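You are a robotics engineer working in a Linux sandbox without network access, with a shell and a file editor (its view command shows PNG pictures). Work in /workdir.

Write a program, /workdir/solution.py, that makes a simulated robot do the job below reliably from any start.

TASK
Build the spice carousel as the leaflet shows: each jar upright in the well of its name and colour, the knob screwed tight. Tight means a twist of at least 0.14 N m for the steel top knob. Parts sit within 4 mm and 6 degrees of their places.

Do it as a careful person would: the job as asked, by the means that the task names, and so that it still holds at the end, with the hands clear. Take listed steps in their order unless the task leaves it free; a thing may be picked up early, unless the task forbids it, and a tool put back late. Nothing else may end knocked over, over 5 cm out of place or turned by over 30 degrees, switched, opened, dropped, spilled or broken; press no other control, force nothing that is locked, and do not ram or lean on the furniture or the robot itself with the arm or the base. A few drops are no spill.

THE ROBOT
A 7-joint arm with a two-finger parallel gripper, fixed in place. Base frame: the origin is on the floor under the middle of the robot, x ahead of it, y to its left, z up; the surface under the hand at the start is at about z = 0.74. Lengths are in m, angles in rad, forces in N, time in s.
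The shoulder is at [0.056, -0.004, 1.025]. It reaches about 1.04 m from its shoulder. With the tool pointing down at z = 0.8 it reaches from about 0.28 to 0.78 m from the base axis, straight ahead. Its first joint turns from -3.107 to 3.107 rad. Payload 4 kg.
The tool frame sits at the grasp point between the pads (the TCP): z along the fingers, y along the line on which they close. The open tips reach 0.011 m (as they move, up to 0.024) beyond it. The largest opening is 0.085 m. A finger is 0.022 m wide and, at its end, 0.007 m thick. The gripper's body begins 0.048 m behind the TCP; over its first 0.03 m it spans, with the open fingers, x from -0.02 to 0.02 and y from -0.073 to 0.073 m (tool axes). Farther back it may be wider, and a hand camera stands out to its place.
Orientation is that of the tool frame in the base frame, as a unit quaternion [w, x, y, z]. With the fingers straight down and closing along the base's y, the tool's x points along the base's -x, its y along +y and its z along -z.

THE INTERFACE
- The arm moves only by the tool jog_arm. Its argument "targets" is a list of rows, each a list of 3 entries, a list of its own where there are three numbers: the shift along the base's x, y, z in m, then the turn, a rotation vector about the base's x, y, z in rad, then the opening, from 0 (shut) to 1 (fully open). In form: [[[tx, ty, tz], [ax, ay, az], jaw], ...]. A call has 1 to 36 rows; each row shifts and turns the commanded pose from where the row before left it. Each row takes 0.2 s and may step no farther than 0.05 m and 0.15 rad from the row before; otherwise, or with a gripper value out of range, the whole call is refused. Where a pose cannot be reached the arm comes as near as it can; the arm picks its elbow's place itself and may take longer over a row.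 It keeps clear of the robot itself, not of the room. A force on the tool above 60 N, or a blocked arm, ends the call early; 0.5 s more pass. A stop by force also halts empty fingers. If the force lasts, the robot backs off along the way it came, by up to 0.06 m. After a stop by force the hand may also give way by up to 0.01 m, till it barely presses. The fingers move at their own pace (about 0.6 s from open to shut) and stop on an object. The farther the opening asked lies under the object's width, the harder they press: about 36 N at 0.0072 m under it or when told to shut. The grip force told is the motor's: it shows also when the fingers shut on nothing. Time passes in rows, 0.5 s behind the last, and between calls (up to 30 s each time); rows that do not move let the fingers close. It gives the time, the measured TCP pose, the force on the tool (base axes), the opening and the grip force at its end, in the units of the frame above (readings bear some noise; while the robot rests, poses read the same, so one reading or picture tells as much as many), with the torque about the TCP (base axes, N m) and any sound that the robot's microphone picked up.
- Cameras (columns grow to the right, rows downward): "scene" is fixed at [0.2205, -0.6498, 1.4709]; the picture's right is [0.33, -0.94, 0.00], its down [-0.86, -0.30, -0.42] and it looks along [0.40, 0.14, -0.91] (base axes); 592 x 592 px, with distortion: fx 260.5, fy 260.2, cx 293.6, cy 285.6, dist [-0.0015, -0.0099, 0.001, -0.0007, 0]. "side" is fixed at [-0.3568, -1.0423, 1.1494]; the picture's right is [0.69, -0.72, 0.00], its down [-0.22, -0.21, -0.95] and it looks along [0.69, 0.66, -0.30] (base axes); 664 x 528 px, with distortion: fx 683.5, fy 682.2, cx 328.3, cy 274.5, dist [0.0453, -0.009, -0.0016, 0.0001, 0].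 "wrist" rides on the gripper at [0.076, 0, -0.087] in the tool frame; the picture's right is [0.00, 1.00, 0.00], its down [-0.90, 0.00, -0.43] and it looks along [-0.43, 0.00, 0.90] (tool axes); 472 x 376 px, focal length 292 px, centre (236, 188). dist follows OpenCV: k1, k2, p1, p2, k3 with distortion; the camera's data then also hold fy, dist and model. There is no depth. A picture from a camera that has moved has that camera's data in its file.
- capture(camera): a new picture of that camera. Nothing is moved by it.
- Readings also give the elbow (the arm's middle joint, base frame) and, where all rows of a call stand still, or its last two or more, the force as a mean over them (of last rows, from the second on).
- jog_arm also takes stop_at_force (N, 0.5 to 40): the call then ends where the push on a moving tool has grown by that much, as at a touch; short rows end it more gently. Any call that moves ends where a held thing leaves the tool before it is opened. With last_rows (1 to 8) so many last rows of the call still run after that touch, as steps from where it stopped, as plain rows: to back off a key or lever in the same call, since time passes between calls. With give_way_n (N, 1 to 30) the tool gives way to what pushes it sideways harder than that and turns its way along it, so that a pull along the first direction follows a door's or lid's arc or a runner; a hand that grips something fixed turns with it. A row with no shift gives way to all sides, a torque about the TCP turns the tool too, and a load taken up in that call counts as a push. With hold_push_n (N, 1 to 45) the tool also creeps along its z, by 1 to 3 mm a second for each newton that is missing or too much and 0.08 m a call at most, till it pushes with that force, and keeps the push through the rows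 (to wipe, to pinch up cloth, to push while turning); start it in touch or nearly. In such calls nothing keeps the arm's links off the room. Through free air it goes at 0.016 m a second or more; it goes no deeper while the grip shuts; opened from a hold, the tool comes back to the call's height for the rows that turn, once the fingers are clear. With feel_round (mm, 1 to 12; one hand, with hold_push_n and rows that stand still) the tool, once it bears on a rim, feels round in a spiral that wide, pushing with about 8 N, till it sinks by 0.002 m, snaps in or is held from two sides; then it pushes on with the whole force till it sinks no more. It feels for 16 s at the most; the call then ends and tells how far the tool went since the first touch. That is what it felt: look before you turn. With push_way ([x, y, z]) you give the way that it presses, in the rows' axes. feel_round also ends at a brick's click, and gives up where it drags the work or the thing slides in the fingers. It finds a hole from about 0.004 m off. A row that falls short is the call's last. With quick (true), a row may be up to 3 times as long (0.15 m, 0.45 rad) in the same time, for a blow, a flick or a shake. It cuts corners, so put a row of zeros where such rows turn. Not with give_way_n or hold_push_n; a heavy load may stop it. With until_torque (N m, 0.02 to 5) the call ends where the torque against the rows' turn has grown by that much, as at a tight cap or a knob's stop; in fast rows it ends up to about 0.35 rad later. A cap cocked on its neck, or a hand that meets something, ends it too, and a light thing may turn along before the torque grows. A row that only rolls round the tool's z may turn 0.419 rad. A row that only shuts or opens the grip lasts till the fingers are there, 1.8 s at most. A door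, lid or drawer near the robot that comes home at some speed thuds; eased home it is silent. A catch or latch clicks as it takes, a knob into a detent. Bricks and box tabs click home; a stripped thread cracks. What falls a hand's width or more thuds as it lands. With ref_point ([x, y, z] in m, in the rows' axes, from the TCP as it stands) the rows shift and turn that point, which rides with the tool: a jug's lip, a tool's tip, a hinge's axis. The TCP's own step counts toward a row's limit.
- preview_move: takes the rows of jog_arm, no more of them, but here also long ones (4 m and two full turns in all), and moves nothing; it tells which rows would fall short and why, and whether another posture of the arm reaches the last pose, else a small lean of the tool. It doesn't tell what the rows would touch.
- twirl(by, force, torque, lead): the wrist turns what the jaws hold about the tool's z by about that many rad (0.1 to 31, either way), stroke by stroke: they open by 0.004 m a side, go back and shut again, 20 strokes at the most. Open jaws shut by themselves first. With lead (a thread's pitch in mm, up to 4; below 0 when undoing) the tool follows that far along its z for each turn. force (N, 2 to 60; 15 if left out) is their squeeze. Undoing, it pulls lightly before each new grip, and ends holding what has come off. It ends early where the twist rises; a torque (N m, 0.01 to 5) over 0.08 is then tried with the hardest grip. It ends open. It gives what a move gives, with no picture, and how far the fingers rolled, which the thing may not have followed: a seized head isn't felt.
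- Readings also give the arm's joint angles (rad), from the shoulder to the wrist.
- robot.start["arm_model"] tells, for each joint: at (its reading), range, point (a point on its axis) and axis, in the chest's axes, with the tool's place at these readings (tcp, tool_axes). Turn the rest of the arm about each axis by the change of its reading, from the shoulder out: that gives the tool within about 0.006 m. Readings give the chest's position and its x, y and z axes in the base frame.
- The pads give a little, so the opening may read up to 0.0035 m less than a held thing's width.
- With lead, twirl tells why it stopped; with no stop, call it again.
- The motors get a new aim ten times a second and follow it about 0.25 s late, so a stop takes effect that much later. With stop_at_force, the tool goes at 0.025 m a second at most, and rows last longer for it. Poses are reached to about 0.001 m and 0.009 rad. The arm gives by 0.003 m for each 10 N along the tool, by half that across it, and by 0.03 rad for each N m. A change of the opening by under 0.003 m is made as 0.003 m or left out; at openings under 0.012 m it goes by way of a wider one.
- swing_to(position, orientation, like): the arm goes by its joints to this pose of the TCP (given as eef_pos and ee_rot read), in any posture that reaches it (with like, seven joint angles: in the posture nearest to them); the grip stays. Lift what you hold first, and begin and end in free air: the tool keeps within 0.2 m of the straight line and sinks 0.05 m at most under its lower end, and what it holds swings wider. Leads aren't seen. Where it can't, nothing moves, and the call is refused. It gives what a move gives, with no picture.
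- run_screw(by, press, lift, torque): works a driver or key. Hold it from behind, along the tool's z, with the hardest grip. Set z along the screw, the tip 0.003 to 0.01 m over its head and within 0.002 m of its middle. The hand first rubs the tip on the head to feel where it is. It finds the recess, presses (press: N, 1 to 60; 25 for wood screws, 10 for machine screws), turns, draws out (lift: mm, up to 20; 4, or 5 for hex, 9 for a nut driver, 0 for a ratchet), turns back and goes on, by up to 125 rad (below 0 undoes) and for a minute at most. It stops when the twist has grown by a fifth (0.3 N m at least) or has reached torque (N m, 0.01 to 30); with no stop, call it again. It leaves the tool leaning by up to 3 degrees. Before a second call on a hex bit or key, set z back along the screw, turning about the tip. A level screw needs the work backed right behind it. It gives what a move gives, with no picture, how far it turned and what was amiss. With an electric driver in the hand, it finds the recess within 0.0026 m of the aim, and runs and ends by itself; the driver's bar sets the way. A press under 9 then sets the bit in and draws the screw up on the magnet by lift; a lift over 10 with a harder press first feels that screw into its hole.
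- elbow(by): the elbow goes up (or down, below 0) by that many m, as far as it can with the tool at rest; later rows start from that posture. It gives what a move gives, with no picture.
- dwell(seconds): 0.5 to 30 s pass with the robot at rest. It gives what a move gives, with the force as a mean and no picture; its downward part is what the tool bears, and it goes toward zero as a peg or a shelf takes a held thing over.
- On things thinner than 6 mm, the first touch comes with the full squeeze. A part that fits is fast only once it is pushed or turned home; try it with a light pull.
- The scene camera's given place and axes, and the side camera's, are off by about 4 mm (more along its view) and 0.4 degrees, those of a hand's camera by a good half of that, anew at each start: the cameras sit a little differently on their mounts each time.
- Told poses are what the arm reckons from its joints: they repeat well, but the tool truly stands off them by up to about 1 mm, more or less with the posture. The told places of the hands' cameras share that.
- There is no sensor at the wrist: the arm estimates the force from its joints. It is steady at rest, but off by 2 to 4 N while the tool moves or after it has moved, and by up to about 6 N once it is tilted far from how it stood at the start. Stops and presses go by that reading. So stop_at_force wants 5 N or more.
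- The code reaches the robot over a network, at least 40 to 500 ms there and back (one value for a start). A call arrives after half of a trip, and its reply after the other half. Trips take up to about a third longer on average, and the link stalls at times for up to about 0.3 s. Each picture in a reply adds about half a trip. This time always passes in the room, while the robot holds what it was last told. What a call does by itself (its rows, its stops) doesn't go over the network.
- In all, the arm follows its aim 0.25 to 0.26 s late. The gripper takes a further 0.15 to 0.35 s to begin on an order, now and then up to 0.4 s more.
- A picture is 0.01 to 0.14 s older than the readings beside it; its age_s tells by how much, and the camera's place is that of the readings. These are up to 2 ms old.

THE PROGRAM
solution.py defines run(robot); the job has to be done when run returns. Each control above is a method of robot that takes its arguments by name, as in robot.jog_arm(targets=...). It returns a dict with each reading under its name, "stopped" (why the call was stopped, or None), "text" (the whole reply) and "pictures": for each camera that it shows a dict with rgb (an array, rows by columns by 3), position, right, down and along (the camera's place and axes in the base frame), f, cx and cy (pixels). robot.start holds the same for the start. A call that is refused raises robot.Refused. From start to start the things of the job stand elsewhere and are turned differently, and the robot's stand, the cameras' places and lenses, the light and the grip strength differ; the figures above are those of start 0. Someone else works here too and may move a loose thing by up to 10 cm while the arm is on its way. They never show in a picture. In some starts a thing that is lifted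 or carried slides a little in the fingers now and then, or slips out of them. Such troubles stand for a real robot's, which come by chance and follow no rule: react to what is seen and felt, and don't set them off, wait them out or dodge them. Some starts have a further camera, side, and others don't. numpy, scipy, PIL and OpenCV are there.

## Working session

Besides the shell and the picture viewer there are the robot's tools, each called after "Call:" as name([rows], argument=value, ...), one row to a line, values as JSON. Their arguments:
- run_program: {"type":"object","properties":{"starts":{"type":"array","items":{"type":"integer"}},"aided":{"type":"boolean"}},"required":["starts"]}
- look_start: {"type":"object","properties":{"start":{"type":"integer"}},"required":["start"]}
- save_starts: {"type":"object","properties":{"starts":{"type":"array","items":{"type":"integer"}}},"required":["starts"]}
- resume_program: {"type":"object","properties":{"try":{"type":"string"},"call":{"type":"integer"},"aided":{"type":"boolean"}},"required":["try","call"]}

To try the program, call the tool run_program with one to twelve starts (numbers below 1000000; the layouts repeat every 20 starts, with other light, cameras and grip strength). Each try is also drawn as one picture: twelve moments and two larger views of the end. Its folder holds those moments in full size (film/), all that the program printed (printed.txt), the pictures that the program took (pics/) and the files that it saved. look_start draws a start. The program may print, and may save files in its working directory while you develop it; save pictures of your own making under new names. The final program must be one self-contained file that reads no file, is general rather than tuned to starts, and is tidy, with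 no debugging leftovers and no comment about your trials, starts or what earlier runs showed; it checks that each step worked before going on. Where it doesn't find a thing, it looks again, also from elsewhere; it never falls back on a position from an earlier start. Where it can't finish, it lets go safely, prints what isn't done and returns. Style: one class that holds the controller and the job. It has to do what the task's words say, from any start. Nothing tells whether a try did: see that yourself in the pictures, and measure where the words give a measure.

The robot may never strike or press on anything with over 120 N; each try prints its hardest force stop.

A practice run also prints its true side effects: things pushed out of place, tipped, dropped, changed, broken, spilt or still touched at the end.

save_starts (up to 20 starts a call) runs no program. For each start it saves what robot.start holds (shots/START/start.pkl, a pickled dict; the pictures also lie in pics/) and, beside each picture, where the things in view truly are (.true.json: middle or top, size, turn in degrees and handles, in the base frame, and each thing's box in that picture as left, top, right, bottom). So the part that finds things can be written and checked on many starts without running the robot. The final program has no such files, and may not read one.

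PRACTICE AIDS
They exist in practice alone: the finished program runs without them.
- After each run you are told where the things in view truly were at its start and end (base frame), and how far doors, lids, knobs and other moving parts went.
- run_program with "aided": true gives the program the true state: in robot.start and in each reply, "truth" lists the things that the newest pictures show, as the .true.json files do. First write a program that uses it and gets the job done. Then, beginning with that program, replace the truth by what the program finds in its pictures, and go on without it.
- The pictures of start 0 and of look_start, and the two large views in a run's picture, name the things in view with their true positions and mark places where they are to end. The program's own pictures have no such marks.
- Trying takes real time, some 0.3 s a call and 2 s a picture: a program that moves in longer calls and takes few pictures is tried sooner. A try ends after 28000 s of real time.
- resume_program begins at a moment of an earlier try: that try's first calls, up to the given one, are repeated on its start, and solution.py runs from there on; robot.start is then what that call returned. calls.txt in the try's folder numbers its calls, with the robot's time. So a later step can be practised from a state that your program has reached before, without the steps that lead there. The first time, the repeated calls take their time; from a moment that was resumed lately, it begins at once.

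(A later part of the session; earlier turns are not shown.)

```bash
cd /workdir; ls; ls runs/007_start3 | head; cat runs/007_start3/out.txt | cut -c1-220 | tail -n 150
```

```text
__pycache__
dev
layouts.txt
pics
runs
shots
solution.py
start0
v
calls.txt
film
film.png
log.pkl
out.txt
pics
printed.txt
solution.py
 523.6     jog_arm [0.442, -0.4583, 0.8678] F [-0.7, -1.5, -0.8] gap 0.0244 stopped in row 8: the force on the tool changed by as much a  
 523.6   lower short -0.5 (0.0s)
 528.5   fit_carousel True 0.70/410 err[-0.2 -0.5  1.8] tilt 0/1 yaw -133.0 (0.1s)
 528.5   refit spacer True 0.78/52 err[-0.2 -0.8  1.8] tilt 0/0 (0.0s)
 528.5 INSTALL bamboo tier
 528.5   plan bamboo tier (6.11, 0, 0.0) (0.4s)
 531.6   refit bamboo tier True 0.86/758 err[-0.4 -0.2  0.8] tilt 0/0 yaw -134.0 (0.1s)
 533.3   refit bamboo tier True 0.77/1119 err[-0.3  0.   0.8] tilt 0/0 yaw -134.0 (0.1s)
 542.2   pick gap 0.0296 q [-1.04  1.05  0.32  0.99 -0.3   1.14  0.4 ] nominal [-1.17  1.04  0.    0.98  0.01  1.13  0.24] (0.2s)
 543.5   refit_held 0.60/1120 off [-0.5 -0.  38.5] err[-0.4  0.8  0.4] tilt 0/0 yaw -133.0 (0.3s)
 550.6   carry q [-0.72  0.77  0.37  1.   -0.25  1.41  0.1 ] nominal [-0.87  0.76  0.    1.    0.    1.39 -0.05] (0.4s)
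 550.6   refit_held 0.50/1115 off [-0.5 -0.  38.5] err[-0.7 -0.4  0.6] tilt 0/0 yaw -133.0 (0.4s)
 559.9     jog_arm [0.4424, -0.4592, 0.8984] F [1.1, 0.0, 0.5] gap 0.0292 stopped in row 34: the force on the tool changed by as much   
 559.9   lower short -0.8 (0.0s)
 564.8   fit_carousel True 0.85/1081 err[-0.1  0.1  1.8] tilt 0/0 yaw -130.0 (0.2s)
 564.8   refit bamboo tier True 0.85/1081 err[-0.1  0.1  1.8] tilt 0/0 yaw -130.0 (0.1s)
 564.8 INSTALL thyme
 564.8   plan thyme (5.24, 0.2, 0.7) (0.5s)
 568.6   refit thyme True 0.92/52 err[-0.3  0.6  1.7] tilt 0/1 (0.0s)
 570.2   refit thyme True 0.91/84 err[ 0.6 -0.1  1.7] tilt 0/1 (0.0s)
 578.8   pick gap 0.04 q [-1.28  1.    0.29  1.03 -0.4   0.97  0.56] nominal [-1.39  1.    0.    1.02 -0.1   0.94  0.4 ] (0.1s)
 580.0   refit_held 0.79/83 off [-9.8  0.  59.5] err[0.4 0.2 2.1] tilt 0/0 (0.1s)
 591.1   carry q [-0.57  0.5   0.47  1.57 -0.26  0.92  0.06] nominal [-0.88  0.48  0.    1.56  0.04  0.9  -0.19] (0.2s)
 591.1   refit_held 0.81/91 off [-3.9 -0.  61.5] err[ 1.1 -0.4  0.3] tilt 1/11 (0.0s)
 591.1   fit_carousel True 0.79/796 err[-0.1  0.   1.8] tilt 0/0 yaw -130.0 (0.1s)
 596.7     jog_arm [0.3986, -0.4228, 0.9298] F [-0.2, -3.2, 1.1] gap 0.04 stopped in row 16: the force on the tool changed by as much   
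 596.7   lower short 3.1 (0.0s)
 601.4   fit_carousel True 0.78/773 err[-0.4 -0.4  1.8] tilt 2/2 yaw -131.0 (0.2s)
 601.4   refit thyme False 0.27/84 err[-4.2 13.9  3.2] tilt 70/2 (0.0s)
 601.4 Setback: the thyme isn't seen in its place
 619.0   fit_carousel True 0.76/1579 err[-0.4 -0.1  1.8] tilt 2/1 yaw -131.0 (0.9s)
 619.0   confirm missing ['thyme'] built 10 base0.64/38 bamb0.70/1776 waln0.71/549 caye0.77/18 chil0.92/11 spac0.00/0 suma0.88/10 clov0.88/129 pepp0.80/19 juni0.89/95 salt0.82/101 knob0.71/234 bear0.00/0 turm0.73/8 (1.4s
 619.0   search 1 missing ['thyme'] (2.0s)
 633.8     swing_to [0.3216, -0.3291, 1.0453] F [-1.4, -3.2, -1.8] gap 0.0851   
 643.8     swing_to [0.4055, -0.2388, 1.0447] F [-0.8, -0.1, -0.4] gap 0.0851   
 655.3     swing_to [0.2206, -0.3882, 1.0452] F [-2.1, -2.1, 0.2] gap 0.0851   
 659.4   search 2 missing [] (35.1s)
 659.4   survey bearing [ 0.442 -0.458  0.768] err[-0.4  0.9  2.3] tilt 0/0; thyme [ 0.289 -0.812  0.767] err[ -90.9 -362.2 -120.1] tilt 70/87 (38.9s)
 659.4 INSTALL clove
 659.4   plan clove (5.24, 0, 0.7) (0.7s)
 694.9   refit clove True 0.91/58 err[-0.9 -0.2  1.4] tilt 0/0 (0.0s)
 696.4   refit clove True 0.91/91 err[-0.6 -0.2  1.4] tilt 0/0 (0.0s)
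 705.3   pick gap 0.0392 q [-1.4   0.97  0.08  1.05 -0.07  1.12  0.43] nominal [-1.43  0.98  0.    1.05  0.01  1.12  0.38] (0.1s)
 706.5   refit_held 0.80/87 off [-0.3 -0.  59.6] err[-0.4 -0.   1.3] tilt 0/0 (0.0s)
 720.8   carry q [-0.73  0.72  0.1   1.09 -0.07  1.31 -0.24] nominal [-0.77  0.72  0.    1.09  0.    1.31 -0.29] (0.2s)
 720.8   refit_held 0.77/89 off [-0.3 -0.  59.6] err[-0.  -0.2  2.1] tilt 1/1 (0.1s)
 720.8   fit_carousel True 0.74/824 err[-0.1 -0.3  1.8] tilt 2/2 yaw -131.0 (0.2s)
 726.4   lower short -1.5 (0.0s)
 732.0   fit_carousel True 0.74/849 err[-0.3 -0.1  1.8] tilt 2/2 yaw -133.0 (0.2s)
 732.0   refit clove True 0.88/71 err[0.  0.3 1.5] tilt 2/2 (0.0s)
 732.0 INSTALL thyme
 732.0   plan thyme None (0.1s)
 732.0   plan thyme None (0.1s)
 732.0   plan thyme None (0.1s)
 732.0   plan thyme None (0.1s)
 732.0   plan thyme None (0.1s)
 732.0   plan thyme None (0.1s)
 732.0   plan thyme None (0.1s)
 732.0   plan thyme None (0.1s)
 732.0   plan thyme None (0.1s)
 732.0   plan thyme None (0.1s)
 732.0   plan thyme None (0.1s)
 732.0   plan thyme None (0.1s)
 732.0 Setback: the hand can't get at the thyme
 750.4   fit_carousel True 0.66/1581 err[-0.4  0.   1.8] tilt 2/1 yaw -133.0 (1.0s)
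 750.4   confirm missing [] built 11 base0.50/41 bamb0.66/1559 waln0.70/554 caye0.81/19 chil0.85/12 spac0.00/0 suma0.78/9 clov0.86/121 pepp0.75/19 juni0.91/95 salt0.81/101 knob0.70/235 bear0.00/0 turm0.68/9 thym0.67/68 (
 750.4   survey bearing [ 0.442 -0.458  0.768] err[-0.4  1.   2.3] tilt 0/0; thyme [ 0.288 -0.813  0.767] err[ -92.7 -364.5 -121.6] tilt 69/87 (1.8s)
 750.4 INSTALL thyme
 750.4   plan thyme None (0.1s)
 750.4   plan thyme None (0.1s)
 750.4   plan thyme None (0.1s)
 750.4   plan thyme None (0.1s)
 750.4   plan thyme None (0.1s)
 750.4   plan thyme None (0.1s)
 750.4   plan thyme None (0.1s)
 750.4   plan thyme None (0.1s)
 750.4   plan thyme None (0.1s)
 750.4   plan thyme None (0.1s)
 750.4   plan thyme None (0.1s)
 750.4   plan thyme None (0.1s)
 750.4 Setback: the hand can't get at the thyme
 772.5   fit_carousel True 0.65/1577 err[-0.6 -0.1  1.8] tilt 2/2 yaw -133.0 (0.9s)
 772.5   confirm missing [] built 11 base0.61/41 bamb0.65/1544 waln0.71/553 caye0.70/19 chil0.78/11 spac0.00/0 suma0.68/10 clov0.82/119 pepp0.77/19 juni0.92/94 salt0.84/101 knob0.73/236 bear0.00/0 turm0.60/9 thym0.70/67 
 772.5   survey clove [ 0.483 -0.414  0.864] err[0.1 0.3 2.4] tilt 2/2; salt [ 0.157 -0.733  0.754] err[0.3 0.6 2.4] tilt 0/0; bearing [ 0.441 -0.458  0.768] err[-0.6  0.9  2.3] tilt 0/0; thyme [ 0.289 -0.811  0.767] err
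 772.5 INSTALL thyme
 772.5   plan thyme None (0.1s)
 772.5   plan thyme None (0.1s)
 772.5   plan thyme None (0.1s)
 772.5   plan thyme None (0.1s)
 772.5   plan thyme None (0.1s)
 772.5   plan thyme None (0.1s)
 772.5   plan thyme None (0.1s)
 772.5   plan thyme None (0.1s)
 772.5   plan thyme None (0.1s)
 772.5   plan thyme None (0.1s)
 772.5   plan thyme None (0.1s)
 772.5   plan thyme None (0.1s)
 772.5 Setback: the hand can't get at the thyme
 794.5   fit_carousel True 0.65/1574 err[-0.5  0.1  1.8] tilt 2/2 yaw -133.0 (0.9s)
 794.5   confirm missing [] built 11 base0.58/41 bamb0.65/1553 waln0.70/553 caye0.80/19 chil0.78/11 spac0.00/0 suma0.63/10 clov0.85/119 pepp0.72/18 juni0.91/94 salt0.84/101 knob0.72/236 bear0.00/0 turm0.69/9 thym0.68/66 
 794.5   survey bearing [ 0.441 -0.458  0.768] err[-0.5  1.1  2.3] tilt 0/0; thyme [ 0.289 -0.811  0.767] err[ -91.7 -362.9 -121.6] tilt 69/88 (1.6s)
 794.5 INSTALL thyme
 794.5   plan thyme None (0.1s)
 794.5   plan thyme None (0.1s)
 794.5   plan thyme None (0.1s)
 794.5   plan thyme None (0.1s)
 794.5   plan thyme None (0.1s)
 794.5   plan thyme None (0.1s)
 794.5   plan thyme None (0.1s)
 794.5   plan thyme None (0.1s)
 794.5   plan thyme None (0.1s)
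 794.5   plan thyme None (0.1s)
 794.5   plan thyme None (0.1s)
 794.5   plan thyme None (0.1s)
 794.5 Setback: the hand can't get at the thyme
 816.0   fit_carousel True 0.65/1569 err[-0.6  0.1  1.8] tilt 2/1 yaw -133.0 (0.8s)
 816.0   confirm missing [] built 11 base0.54/41 bamb0.65/1541 waln0.68/550 caye0.81/19 chil0.70/9 spac0.00/0 suma0.53/10 clov0.87/118 pepp0.70/18 juni0.93/94 salt0.82/101 knob0.73/236 bear0.00/0 turm0.70/9 thym0.70/66 (
 816.0   survey bearing [ 0.441 -0.458  0.768] err[-0.6  1.1  2.3] tilt 0/0; thyme [ 0.288 -0.812  0.768] err[ -92.3 -363.7 -121.2] tilt 69/88 (1.5s)
 816.0 INSTALL thyme
 816.0   plan thyme None (0.1s)
 816.0   plan thyme None (0.1s)
 816.0   plan thyme None (0.1s)
 816.0   plan thyme None (0.1s)
 816.0   plan thyme None (0.1s)
 816.0   plan thyme None (0.1s)
 816.0   plan thyme None (0.1s)
 816.0   plan thyme None (0.1s)
 816.0   plan thyme None (0.1s)
 816.0   plan thyme None (0.1s)
 816.0   plan thyme None (0.1s)
 816.0   plan thyme None (0.1s)
 816.0 Setback: the hand can't get at the thyme
 837.6   fit_carousel True 0.66/1571 err[-0.5 -0.   1.8] tilt 2/2 yaw -133.0 (0.8s)
 837.6   confirm missing [] built 11 base0.55/41 bamb0.66/1561 waln0.71/549 caye0.77/19 chil0.94/11 spac0.00/0 suma0.55/10 clov0.86/118 pepp0.71/19 juni0.91/95 salt0.81/101 knob0.72/232 bear0.00/0 turm0.67/9 thym0.72/66 
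 837.6   survey bearing [ 0.441 -0.458  0.768] err[-0.5  1.   2.3] tilt 0/0; thyme [ 0.288 -0.81   0.77 ] err[ -91.7 -362.3 -120.4] tilt 69/90 (1.6s)
 837.6 INSTALL thyme
 837.6   plan thyme None (0.1s)
 837.6   plan thyme None (0.1s)
 837.6   plan thyme None (0.1s)
 837.6   plan thyme None (0.1s)
 837.6   plan thyme None (0.1s)
 837.6   plan thyme None (0.1s)
 837.6   plan thyme None (0.1s)
 837.6   plan thyme None (0.1s)
 837.6   plan thyme None (0.1s)
 837.6   plan thyme None (0.1s)
 837.6   plan thyme None (0.1s)
 837.6   plan thyme None (0.1s)
 837.6 Setback: the hand can't get at the thyme
 842.9 Not done: thyme, juniper, salt, knob
```

```bash
cd /workdir; cat dev/job.py
```

```text
# ---------------------------------------------------------------- the job

class CarouselBuilder:
    """Drives the robot through the leaflet's steps. A step that fails raises RuntimeError and is done anew."""

    def __init__(self, robot):
        self.robot = robot
        self.mount = np.zeros(6)
        self.board = None
        self.parts = {}
        self.built = ["base"]
        self.held = None
        self.last_seen = None
        self.note(robot.start)
        self.opening = FULL_OPENING

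    # ------------------------------------------------------------ moving

    def note(self, reply):
        """Takes in the readings of a reply; a held part rides with the tool."""
        self.pos, self.gap = np.array(reply["eef_pos"], float), reply["finger_gap"]
        self.rot = Rotation.from_quat(np.roll(reply["ee_rot"], -1)).as_matrix()
        self.joints, self.stopped = np.array(reply["joint angles"], float), reply.get("stopped") or ""
        if self.held:
            part = self.held.part
            part.pos, part.rot = self.pos + self.rot @ self.held.offset, self.rot @ self.held.axes
            if "left the tool" in self.stopped or self.gap < part.shape.grip.width - 6 * MM:
                self.held, self.last_seen = None, middle(part)
                raise RuntimeError(f"the {part.name} slipped out of the fingers")

    def follow(self, poses, pace=FREE_PACE, guarded=False):
        """Moves the tool through the poses. A guarded move may end at a touch; any other has to arrive."""
        rows, (pos, rot) = [], (self.pos, self.rot)
        for next_pos, next_rot in poses:
            shift, spin = next_pos - pos, turn_between(rot, next_rot)
            count = int(max(np.linalg.norm(shift) / pace, np.linalg.norm(spin) / (0.08 if self.held else 0.14))) + 1
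            rows += [[(shift / count).tolist(), (spin / count).tolist(), self.opening / FULL_OPENING]] * count
            pos, rot = next_pos, next_rot
        guard = {"stop_at_force": TOUCH_FORCE} if guarded else {}
        for first in range(0, len(rows), 36):
            self.note(self.robot.jog_arm(targets=rows[first:first + 36], **guard))
            if self.stopped:
                break
        arrived = np.linalg.norm(pos - self.pos) < 8 * MM and np.linalg.norm(turn_between(self.rot, rot)) < 0.05
        if not guarded and (self.stopped or not arrived):
            raise RuntimeError(f"the hand didn't get to {pos.round(3)}: {self.stopped or 'it fell short'}")

    def set_opening(self, opening):
        self.opening = min(opening, FULL_OPENING)
        self.note(self.robot.jog_arm(targets=[[[0, 0, 0], [0, 0, 0], self.opening / FULL_OPENING]] * 3))

    def travel_height(self):
        """A height of the TCP at which the empty hand passes over everything on the board."""
        tops = [points_of(part)[:, 2].max() for part in self.parts.values()]
        return max(tops + [TABLE_TOP + BOARD_THICKNESS + BASE.height]) + 45 * MM

    def travel(self, pos, rot):
        """Takes the hand up, across and down to a pose, straightening the arm first if its joints have drifted."""
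        start, goal = raised(self.pos, self.rot, self.travel_height()), raised(pos, rot, self.travel_height())
        if start[0][2] > self.pos[2] + 5 * MM:
            self.follow([start])
        if not reachable(*start) or np.abs(self.joints - posture(*start)).max() > 0.6:
            self.straighten_arm()
            start = self.pos, self.rot
        winding = np.abs(posture(*goal) - posture(*start))[4:].max()
        shares = np.linspace(0, 1, 2 + int(max(np.linalg.norm(goal[0] - start[0]) / 0.08, winding / 0.24)))[1:]
        across = zip(start[0] + shares[:, None] * (goal[0] - start[0]), blend(start, goal, shares))
        self.follow([*across, (pos, rot)])

    def straighten_arm(self):
        """Swings the arm into its plain posture, high up and near the robot."""
        facing = bearing_of(self.pos - SHOULDER)
        pos, rot = SHOULDER + 0.42 * heading(facing) + 0.02 * UP, downward(facing)
        self.note(self.robot.swing_to(position=pos.tolist(), like=posture(pos, rot).tolist(),
                                      orientation=np.roll(Rotation.from_matrix(rot).as_quat(), 1).tolist()))

    # ------------------------------------------------------------ looking

    def look(self):
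        picture = self.robot.capture(camera="wrist")["pictures"]["wrist"]
        view = make_view(picture, (self.pos, self.rot, self.gap))
        aim(view, self.mount)
        hide_fingers(view)
        return view

    def tour(self, stations):
        """Pictures from those of the poses that the hand can take."""
        self.opening, views = FULL_OPENING, []
        heights = relief(self.board, self.parts.values(), 10 * MM)
        for pos, rot in stations:
            if reachable(pos, rot, 0.05) and self.hand_room(heights, pos, rot, FULL_OPENING) > 15 * MM:
                self.travel(pos, rot)
                views.append(self.look())
        return views

    def stations_over(self, places):
        """Poses from which the camera looks straight down on these places, given in the board's axes."""
        rot = downward(bearing_of(-self.board.rot[:, 1]), CAMERA_SLANT)
        return [(self.board.pos + self.board.rot @ [x, y, 0.36] - rot @ CAMERA, rot) for x, y in places]

    def stations_round(self, target):
        """Poses from which the camera looks at the target from several sides."""
        stations = []
        for side, tilt in ((-1.9, 0), (-1.1, 0.8), (0, 0), (1.1, 0.8), (1.9, 0)):
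            rot = downward(bearing_of(target - SHOULDER) + side, tilt)
            sight = rot @ [0.15 - math.sin(CAMERA_SLANT), 0, math.cos(CAMERA_SLANT)]
            eye_height = self.travel_height() + (rot @ CAMERA)[2]
            stations.append((target + sight * (eye_height - target[2]) / sight[2] - rot @ CAMERA, rot))
        return stations

    def tiles(self, least_inset, most_inset=1.0):
        """The middles of the search tiles that lie so far inside the board's edge."""
        spots = square(0.7, TILE) @ self.board.rot.T + self.board.pos
        depths = inset(self.board, spots)
        return spots[(depths > least_inset) & (depths <= most_inset)]

    def locate_board(self):
        """Finds the board with the fixed camera and, if that fails, with the hand's camera as well."""
        views = [make_view(self.robot.capture(camera="scene")["pictures"]["scene"])]
        aim(views[0], np.zeros(6))
        for facing in (0.0, -0.7, -1.4, 0.7, 1.4, None):
            board, contrast = find_board(views, TABLE_TOP + BOARD_THICKNESS)
            if contrast > 0.05:
                return board
            if facing is not None:
                self.travel(SHOULDER + 0.5 * heading(facing) + 0.2 * UP, downward(facing, CAMERA_SLANT))
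                views.append(self.look())
        raise RuntimeError("the board is nowhere to be seen")

    def survey(self):
        """Finds where every part is now: first where it was, then in ever less likely places and stances."""
        first = self.board is None
        if first:
            self.board = self.locate_board()
        level = self.board.pos[2]
        views = self.tour(self.stations_over([(x, 0.05) for x in np.linspace(0.4, -0.4, 6)]))
        if first:
            refine(views, sliding(self.board), reaches=(16, 10, 6, 3, 2))
            self.search(views, (0,), [level], self.tiles(0), small=False)
            views += self.tour(self.stations_round(self.board.pos))
            self.calibrate(views)
            self.search(views, (0,), [self.board.pos[2]], self.tiles(-TILE / 2))
            self.calibrate(views)
        self.confirm(views)
        self.search(views, (0,), [level], self.tiles(-TILE / 2))
        centre = self.board.pos if self.last_seen is None else np.r_[self.last_seen[:2], level + 0.02]
        if self.missing():
            views += self.tour(self.stations_round(centre))
            self.search(views, (0, math.pi / 2), [level], self.tiles(-TILE / 2))
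            self.search(views[-5:], (0, 0.25, 0.55, 0.9, 1.25, math.pi / 2),
                        np.arange(level, self.travel_height() - 0.07, 10 * MM), centre + square(0.1, TILE))
        if self.missing():
            views += self.tour(self.stations_over([(-0.55, 0.08), (-0.3, -0.08), (0, -0.08), (0.3, -0.08), (0.55, 0.08)]))
            self.search(views, (0, math.pi / 2), [level - BOARD_THICKNESS], self.tiles(-0.2, 0))
        if self.missing():
            raise RuntimeError("not to be found: " + ", ".join(self.missing()))
        self.built += [name for name in self.waiting() if self.is_seated(self.parts[name])]

    def missing(self):
        return [name for name in SHAPES if name not in self.parts]

    def others(self, name):
        return [part for part in self.parts.values() if part.name != name]

    def calibrate(self, views):
        """Fits the camera's mount and the board's height together with the places of the parts."""
        parts = list(self.parts.values())
        if parts:
            ways = [way for part in parts for way in sliding(part)] + [freedom(parts, UP, spread=2 * MM)]
            self.board.pos = self.board.pos + refine(views, ways, parts, self.mount, (6, 5, 4, 3, 2, 1.5, 1.5))[-7] * UP

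    def settle(self, part, views):
        """Fits a loose part in all ways, taking it as at rest where it nearly stands or lies on a flat top."""
        others = self.others(part.name)
        refine(views, sliding(part) + tipping(part, 5 * MM, 0.15), others, reaches=(6, 4, 3, 2, 1.5, 1.5))
        level = self.board.pos[2] - BOARD_THICKNESS * (inset(self.board, middle(part)) < 0)
        axis, lean = part.rot[:, 2], lean_of(part)
        if abs(points_of(part)[:, 2].min() - level) < 3 * MM and (lean < 0.05 or abs(lean - math.pi / 2) < 0.06):
            rest = UP if lean < 0.05 else unit(axis * [1, 1, 0])
            turn_about([part], middle(part), turn(np.cross(axis, rest)))
            part.pos = part.pos + (level - points_of(part)[:, 2].min()) * UP
            refine(views, sliding(part), others, reaches=(2, 1.5, 1.5))
        share, count = support(part, views, others)
        return share * min(1.0, count / 40)

    def confirm(self, views):
        """Keeps the parts that the pictures show at their known places, and forgets the others."""
        if "base" in self.parts and not self.fit_carousel(views):
            self.refind_carousel(views)
        exposed = self.built[self.built.index(self.top_plate()) + 1:]
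        for name in list(self.parts):
            if name in exposed or name not in self.built:
                part = self.parts[name]
                start = middle(part)
                there = self.settle(part, views) > FOUND and np.linalg.norm(middle(part) - start) < 15 * MM
                if name in exposed and not (there and self.is_seated(part)):
                    self.built.remove(name)
                if not there:
                    del self.parts[name]

    def refind_carousel(self, views):
        """Looks all over the board for the carousel, with what is on it, by its top plate."""
        stack, plate = [self.parts[name] for name in self.built], self.parts[self.top_plate()]
        outline, stance = BASE if plate.shape is BASE else BARE_TIER, (np.eye(3), middle(plate)[2])
        for guess in candidates(outline, [stance], self.tiles(-0.1), views, [view.clear for view in views], 5):
            refine(views, sliding(guess), reaches=(4, 3, 2))
            shift = guess.pos - plate.pos
            for part in stack:
                part.pos = part.pos + shift * [1, 1, 0]
            if plate.shape.wells:
                spin_to_wells(self.borne_by(plate.name), views, stack)
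            if self.fit_carousel(views, FOUND):
                return
        raise RuntimeError("the carousel is not to be found")

    def search(self, views, leans, levels, spots, small=True):
        """Looks round the spots for the missing parts, in the stances given by their leans and resting levels."""
        for outlines in ((BASE, BARE_TIER), (JAR, SPACER, BEARING, KNOB) * small):
            found = []
            for outline in outlines:
                names = [name for name in self.missing() if (BARE_TIER if name in SPICES else SHAPES[name]) is outline]
                if names:
                    masks = [unexplained(view, self.parts.values()) for view in views]
                    count = len(names) + (3 if outline.radius > 0.05 else 12) * (1 + (len(leans) > 1))
                    for guess in candidates(outline, stances(outline, leans, levels), spots, views, masks, count):
                        found += self.readings_of(guess, names, views)
            self.adopt([part for share, part in sorted(found, key=lambda item: -item[0]) if share > FOUND], views)

    def readings_of(self, guess, names, views):
        """The missing parts that a candidate may be, each fitted and with its support."""
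        share = self.settle(guess, views)
        if guess.shape is not BARE_TIER:
            return [(share, guess)]
        tiers = [make_part("", SHAPES[name], guess.pos, guess.rot) for name in names if share > IN_PLACE]
        for tier in tiers:
            spin_to_wells([tier], views, self.parts.values())
        return [(self.settle(tier, views), tier) for tier in tiers]

    def adopt(self, found, views):
        """Takes the found parts, best first, as the missing ones; jars and wells are told apart by colour."""
        taken = []
        for part in found:
            wanted = sum(SHAPES[name] is part.shape for name in self.missing())
            rivals = [*self.parts.values(), *taken]
            if (wanted > sum(one.shape is part.shape for one in taken)
                    and all(max(overlap(part, one), overlap(one, part)) < 0.08 for one in rivals)):
                taken.append(part)
        for index, part in enumerate(taken):
            part.name = f"found {index}"
        everything = [*self.parts.values(), *taken]
        jars, spices = [part for part in taken if part.shape is JAR], [n for n in self.missing() if n in COLOURS]
        if jars:
            costs = [lid_mismatches(jar, spices, views, self.board, everything) for jar in jars]
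            for row, column in zip(*linear_sum_assignment(costs)):
                jars[row].name = spices[column]
        for part in taken:
            if part.shape is not JAR:
                part.name = next(name for name, shape in SHAPES.items() if shape is part.shape)
            if part.name in SPICES:
                part.wells = name_wells(part, SPICES[part.name], views, self.board, everything)
            self.parts[part.name] = part

    def refit(self, part, view, least=IN_PLACE):
        """Fits a resting part's place to one picture, and tells whether the part is there."""
        others = self.others(part.name)
        refine([view], sliding(part, 5 * MM), others, reaches=(7, 5, 3, 2, 1.5))
        return support(part, [view], others)[0] > least

    # ------------------------------------------------------------ the carousel
< truncated lines 272-273 >
...ef waiting(self):
        """The parts of the leaflet's first step that isn't complete."""
        return next((todo for todo in ([name for name in step if name not in self.built] for step in STEPS) if todo), [])

    def top_plate(self):
        return [name for name in self.built if name == "base" or name in SPICES][-1]

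    def borne_by(self, tier):
        return [self.parts[name] for name in (tier, *SPICES[tier]) if name in self.built]

    def seat_of(self, name):
        """The part as it is to sit on the carousel."""
        for tier_name, spices in SPICES.items():
            if name in spices:
                tier = self.parts[tier_name]
                return make_part(name, JAR, tier.pos + tier.rot @ tier.wells[name], tier.rot)
        yaw = 0.0
        if name in SPICES:
            yaw = bearing_of(self.board.rot[:, 1]) - bearing_of(self.parts[name].wells[SPICES[name][0]])
        return make_part(name, SHAPES[name], self.parts["base"].pos + SEATS[name] * UP, turn(yaw * UP))

    def is_seated(self, part):
        return np.linalg.norm(middle(part) - middle(self.seat_of(part.name))) < 4 * MM and lean_of(part) < 0.1

    def fit_carousel(self, views, least=IN_PLACE):
        """Fits the carousel's place and the turn of its tiers, and tells whether it is where it stood."""
        stack = [self.parts[name] for name in self.built]
        for part in stack[1:]:
            seat = self.seat_of(part.name)
            part.pos, part.rot = seat.pos, turn(bearing_of(part.rot[:, 0]) * UP) if part.shape.wells else seat.rot
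        ways, plate = [freedom(stack, EAST), freedom(stack, NORTH)], self.parts[self.top_plate()]
        if plate.shape.wells:
            group = self.borne_by(plate.name)
            ways += [freedom(group, spin=UP, spread=0.1)] + [freedom(group, spin=e, spread=0.01) for e in (EAST, NORTH)]
        refine(views, ways, self.parts.values(), reaches=(7, 5, 3, 2, 1.5))
        return support(plate, views, self.parts.values())[0] > least

    # ------------------------------------------------------------ planning

    def hand_room(self, heights, pos, rot, gap):
        return headroom(heights, self.board, hand_points(gap) @ rot.T + pos)

    def holds(self, part, tilt, reliefs):
        """The facings from which the hand can come to the part and leave it, each with a cost."""
        gap, height, costs = part.shape.grip.width + PLAY, self.travel_height(), {}
        for step in range(36):
            pose = grasp_pose(part, step * math.pi / 18, tilt)
            back = backed_off(*pose)
            if pose[1][2, 2] < -0.3 and all(reachable(*one, 0.12) for one in (pose, back, raised(*back, height))):
                rooms = [min(self.hand_room(heights, *one, gap) for one in (pose, back)) for heights in reliefs]
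                if rooms[0] > -1.5 * MM:
                    joints = posture(*pose)
                    costs[step] = (sum(room < 0 for room in rooms) + 0.04 * joints[6] ** 2 + 0.1 * joints[4] ** 2
                                   + 2 * max(0, 0.6 - joints[5]) + 2 * max(0, 0.6 - joints[3]))
        return costs

    def plan(self, part, goal, upright_tool=False):
        """The best grip for taking the part to the goal: facing, tilt and how far it is spun on the way."""
        reliefs = [relief(self.board, self.others(part.name), margin * MM) for margin in (2, 5, 9)]
        options = []
        for tilt in (0,) if upright_tool else part.shape.grip.tilts:
            takes = self.holds(part, tilt, reliefs)
            leaves = self.holds(goal, tilt, reliefs) if takes else {}
            twist = turn_between(part.rot, goal.rot)[2]
            options += [(takes[a] + leaves[b] + abs(tilt) + 0.1 * abs(wrap(twist + (b - a) * math.pi / 18)), a, b, tilt)
                        for a in takes for b in leaves if a == b or not part.shape.wells]
        way = self.way(part, goal)
        for _, a, b, tilt in sorted(options)[:60]:
            start, end = grasp_pose(part, a * math.pi / 18, tilt), grasp_pose(goal, b * math.pi / 18, tilt)
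            if all(reachable(*pose, 0.05) for pose in self.carry_path(part, start, end, way, reliefs[2])):
                return Record(facing=a * math.pi / 18, tilt=tilt, spin=turn((b - a) * math.pi / 18 * UP))
        return None

    def way(self, part, goal):
        heights = relief(self.board, self.others(part.name), part.shape.radius + 10 * MM)
        return route(self.board, heights, middle(part), middle(goal))

    def carry_path(self, part, start, end, way, heights):
        """Tool poses that take a part along the way, no higher over what lies beneath than it needs."""
        centre, load = (middle(part) - start[0]) @ start[1], (points_of(part) - start[0]) @ start[1]
        body = np.vstack([hand_points(part.shape.grip.width), load])
        rots = blend(start, end, np.clip(np.linspace(0, 1.3, len(way)), 0, 1))
        places = np.array([spot - rot @ centre * [1, 1, 0] for spot, rot in zip(way, rots)])
        needs = np.array([-headroom(heights, self.board, body @ rot.T + pos) for pos, rot in zip(places, rots)])
        needs[[0, -1]] = np.maximum(needs[[0, -1]], [start[0][2], end[0][2]])
        needs = np.minimum(np.maximum.accumulate(needs), np.maximum.accumulate(needs[::-1])[::-1]) + CARRY_GAP
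        poses = []
        for index in range(len(way) - 1):
            height = needs[index:index + 2].max()
            poses += [(places[k] + height * UP, rots[k]) for k in (index, index + 1)
                      if k > index or not poses or abs(poses[-1][0][2] - height) > 2 * MM]
        return poses

    def free_spots(self, part):
        """Places on the board, near the part, with room round them."""
        heights = relief(self.board, self.others(part.name), part.shape.radius + 35 * MM)
        spots = [spot for spot in self.tiles(part.shape.radius + 15 * MM) if heights[cells(self.board, spot)] < spot[2] + MM]
        return sorted(spots, key=lambda spot: flat_distance(spot, middle(part)))[:12]

    # ------------------------------------------------------------ handling

    def pick(self, part, plan):
        """Goes to the part, checks twice on the way that it is still there, and grips it."""
        width = part.shape.grip.width
        self.opening = FULL_OPENING
        self.travel(*raised(*backed_off(*grasp_pose(part, plan.facing, plan.tilt)), self.travel_height()))
        for _ in range(2):
            if not self.refit(part, self.look()):
                self.last_seen = middle(part)
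                raise RuntimeError(f"the {part.name} isn't where it was")
            pos, rot = grasp_pose(part, plan.facing, plan.tilt)
            self.follow([backed_off(pos, rot)])
        self.set_opening(width + PLAY)
        self.follow([(pos - 8 * MM * rot[:, 2], rot)], GUARDED_PACE, guarded=True)
        if not self.stopped:
            self.follow([(pos, rot)], TOUCH_PACE, guarded=True)
        if np.linalg.norm(self.pos - pos) > 5 * MM:
            raise RuntimeError(f"the fingers met something on their way to the {part.name}")
        self.set_opening(width - PLAY)
        if not -4.5 * MM < self.gap - width < 2.5 * MM:
            self.set_opening(width + PLAY)
            raise RuntimeError(f"the fingers closed to {self.gap:.4f} m, which isn't the {part.name}")
        self.held = Record(part=part, offset=(part.pos - self.pos) @ self.rot * [1, 0, 1], axes=self.rot.T @ part.rot,
                           origin=(self.pos, self.rot))

    def refit_held(self, view):
        """Sees whether the part has slid or swung in the fingers, and goes by where it is now."""
        part, (x, y, z) = self.held.part, self.rot.T
        best, best_share = part, support(part, [view])[0] + 0.08
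        for drop in (0, 4 * MM, 8 * MM, 12 * MM):
            for swing in (0, -0.15, 0.15):
                trial = copy_of(part)
                turn_about([trial], self.pos + 12 * MM * z, turn(swing * y))
                trial.pos = trial.pos - drop * (UP - y * y[2])
                refine([view], [freedom([trial], x, spread=2 * MM), freedom([trial], z, spread=2 * MM),
                                freedom([trial], spin=y, spread=0.05)], reaches=(8, 5, 3, 2))
                share = support(trial, [view])[0] - 3 * np.linalg.norm(trial.pos - part.pos)
                if share > best_share:
                    best, best_share = trial, share
        if np.linalg.norm(best.pos - part.pos) > 2 * MM and best_share > IN_PLACE:
            part.pos, part.rot = best.pos, best.rot
            self.held.offset, self.held.axes = (part.pos - self.pos) @ self.rot, self.rot.T @ part.rot

    def tool_for(self, goal, spin):
        """The tool pose that puts the held part at the goal."""
        rot = goal.rot @ spin @ self.held.axes.T
        return goal.pos - rot @ self.held.offset, rot

    def carry(self, goal, spin):
        """Lifts the held part and brings it over the goal."""
        part = self.held.part
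        self.follow([(self.pos + CARRY_GAP * UP, self.rot)], 10 * MM)
        self.refit_held(self.look())
        heights = relief(self.board, self.others(part.name), 9 * MM)
        start = self.pos - CARRY_GAP * UP, self.rot
        resting = make_part(part.name, part.shape, part.pos - CARRY_GAP * UP, part.rot)
        self.follow(self.carry_path(resting, start, self.tool_for(goal, spin), self.way(part, goal), heights), CARRY_PACE)

    def lower(self, pos, rot, entry=0.0):
        """Sinks onto the pose till the held part bears, most gently where it enters its seat; tells how far short."""
        self.follow([raised(pos, rot, self.pos[2])], GUARDED_PACE)
        heights = [self.pos[2] - pos[2]]
        while heights[-1] > -6 * MM:
            gently = heights[-1] < 10 * MM or entry - 18 * MM < heights[-1] < entry + 10 * MM
            heights.append(heights[-1] - (TOUCH_PACE if gently else GUARDED_PACE))
        self.follow([(pos + height * UP, rot) for height in heights[1:]], guarded=True)
        if not self.stopped and self.pos[2] - pos[2] < heights[-1] + 1.2 * MM:
            raise RuntimeError(f"the {self.held.part.name} found nothing to rest on")
        return self.pos[2] - pos[2]

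    def release(self):
        """Opens the fingers and takes the hand back and up."""
        if self.held:
            width, self.held = self.held.part.shape.grip.width, None
            self.set_opening(width + PLAY)
        back = backed_off(self.pos, self.rot)
        self.follow([back], 10 * MM)
        self.opening = FULL_OPENING
        self.follow([raised(*back, self.travel_height())])

    def seat(self, name, spin):
        """Lowers the held part into its well or down the post, trying round the aim if it catches."""
        hover = self.pos[2]
        for nudge in [np.zeros(3)] * 2 + [2 * MM * heading(k * math.pi / 2) for k in range(4)]:
            view = self.look()
            self.refit_held(view)
            if name not in SPICES and not self.fit_carousel([view]):
                raise RuntimeError("the carousel isn't where it stood")
            seat = self.seat_of(name)
            seat.pos = seat.pos + nudge + THREAD_LENGTH * UP * (name == "knob")
            entry = WELL_DEPTH if name in COLOURS else self.parts["base"].pos[2] + BASE.height - seat.pos[2]
            if self.lower(*self.tool_for(seat, spin), entry) < (3 if name == "knob" else 4) * MM:
                return
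            self.follow([raised(self.pos, self.rot, hover)], 10 * MM)
        raise RuntimeError(f"the {name} won't go home")

    def tighten(self):
        """Screws the knob down till it resists with the full twist."""
        self.held = None
        for _ in range(6):
            self.note(self.robot.twirl(by=31, force=20, torque=KNOB_TORQUE, lead=THREAD_PITCH_MM))
            self.opening = self.gap
            if "torque asked" in self.stopped:
                return
        raise RuntimeError("the knob doesn't come tight")

    def stand_up(self, part):
        """Sets a part that can't go to its place from where it lies upright on a free spot."""
        for spot in self.free_spots(part):
            goal = make_part(part.name, part.shape, spot, pointing(part.rot[:, 2]).T @ part.rot)
            plan = self.plan(part, goal)
            if plan:
                self.pick(part, plan)
                self.carry(goal, plan.spin)
                self.lower(*self.tool_for(goal, plan.spin))
                return self.release()
        raise RuntimeError(f"the hand can't get at the {part.name}")

    def install(self, name):
        """Takes one part to its place on the carousel and checks that it sits there."""
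        part = self.parts[name]
        plan = lean_of(part) < 0.5 and self.plan(part, self.seat_of(name), upright_tool=name == "knob")
        if not plan:
            self.stand_up(part)
            return self.survey()
        self.pick(part, plan)
        self.carry(self.seat_of(name), plan.spin)
        self.seat(name, plan.spin)
        if name == "knob":
            self.tighten()
        self.release()
        view = self.look()
        self.built.append(name)
        if not (self.fit_carousel([view]) and self.refit(part, view) and self.is_seated(part)):
            self.last_seen = middle(part)
            raise RuntimeError(f"the {name} isn't seen in its place")

    def let_go(self):
        """Puts a held part back where it was taken, and takes the hand clear."""
        try:
            if self.held:
                pos, rot = self.held.origin
                height = self.travel_height() + self.pos[2] - points_of(self.held.part)[:, 2].min() - 25 * MM
                self.follow([raised(self.pos, self.rot, height)], CARRY_PACE)
                self.travel(*raised(pos, rot, height))
                self.lower(pos, rot)
        except (RuntimeError, self.robot.Refused) as trouble:
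            print("Setback:", trouble)
        try:
            self.release()
        except (RuntimeError, self.robot.Refused) as trouble:
            print("Setback:", trouble)

    def build(self):
        """Works through the steps; after a setback it lets go, looks afresh and goes on."""
        fruitless = 0
        while fruitless < 6:
            done = len(self.built)
            try:
                self.survey()
                if not self.waiting():
                    print("The carousel is built and the knob is tight.")
                    return
                while self.waiting():
                    post = self.parts["base"].pos
                    self.install(min(self.waiting(), key=lambda name: flat_distance(self.parts[name].pos, post)))
            except (RuntimeError, self.robot.Refused) as trouble:
                print("Setback:", trouble)
                self.let_go()
            fruitless = 0 if len(self.built) > done else fruitless + 1
        print("Not done:", ", ".join(name for step in STEPS for name in step if name not in self.built))


def run(robot):
    CarouselBuilder(robot).build()
```

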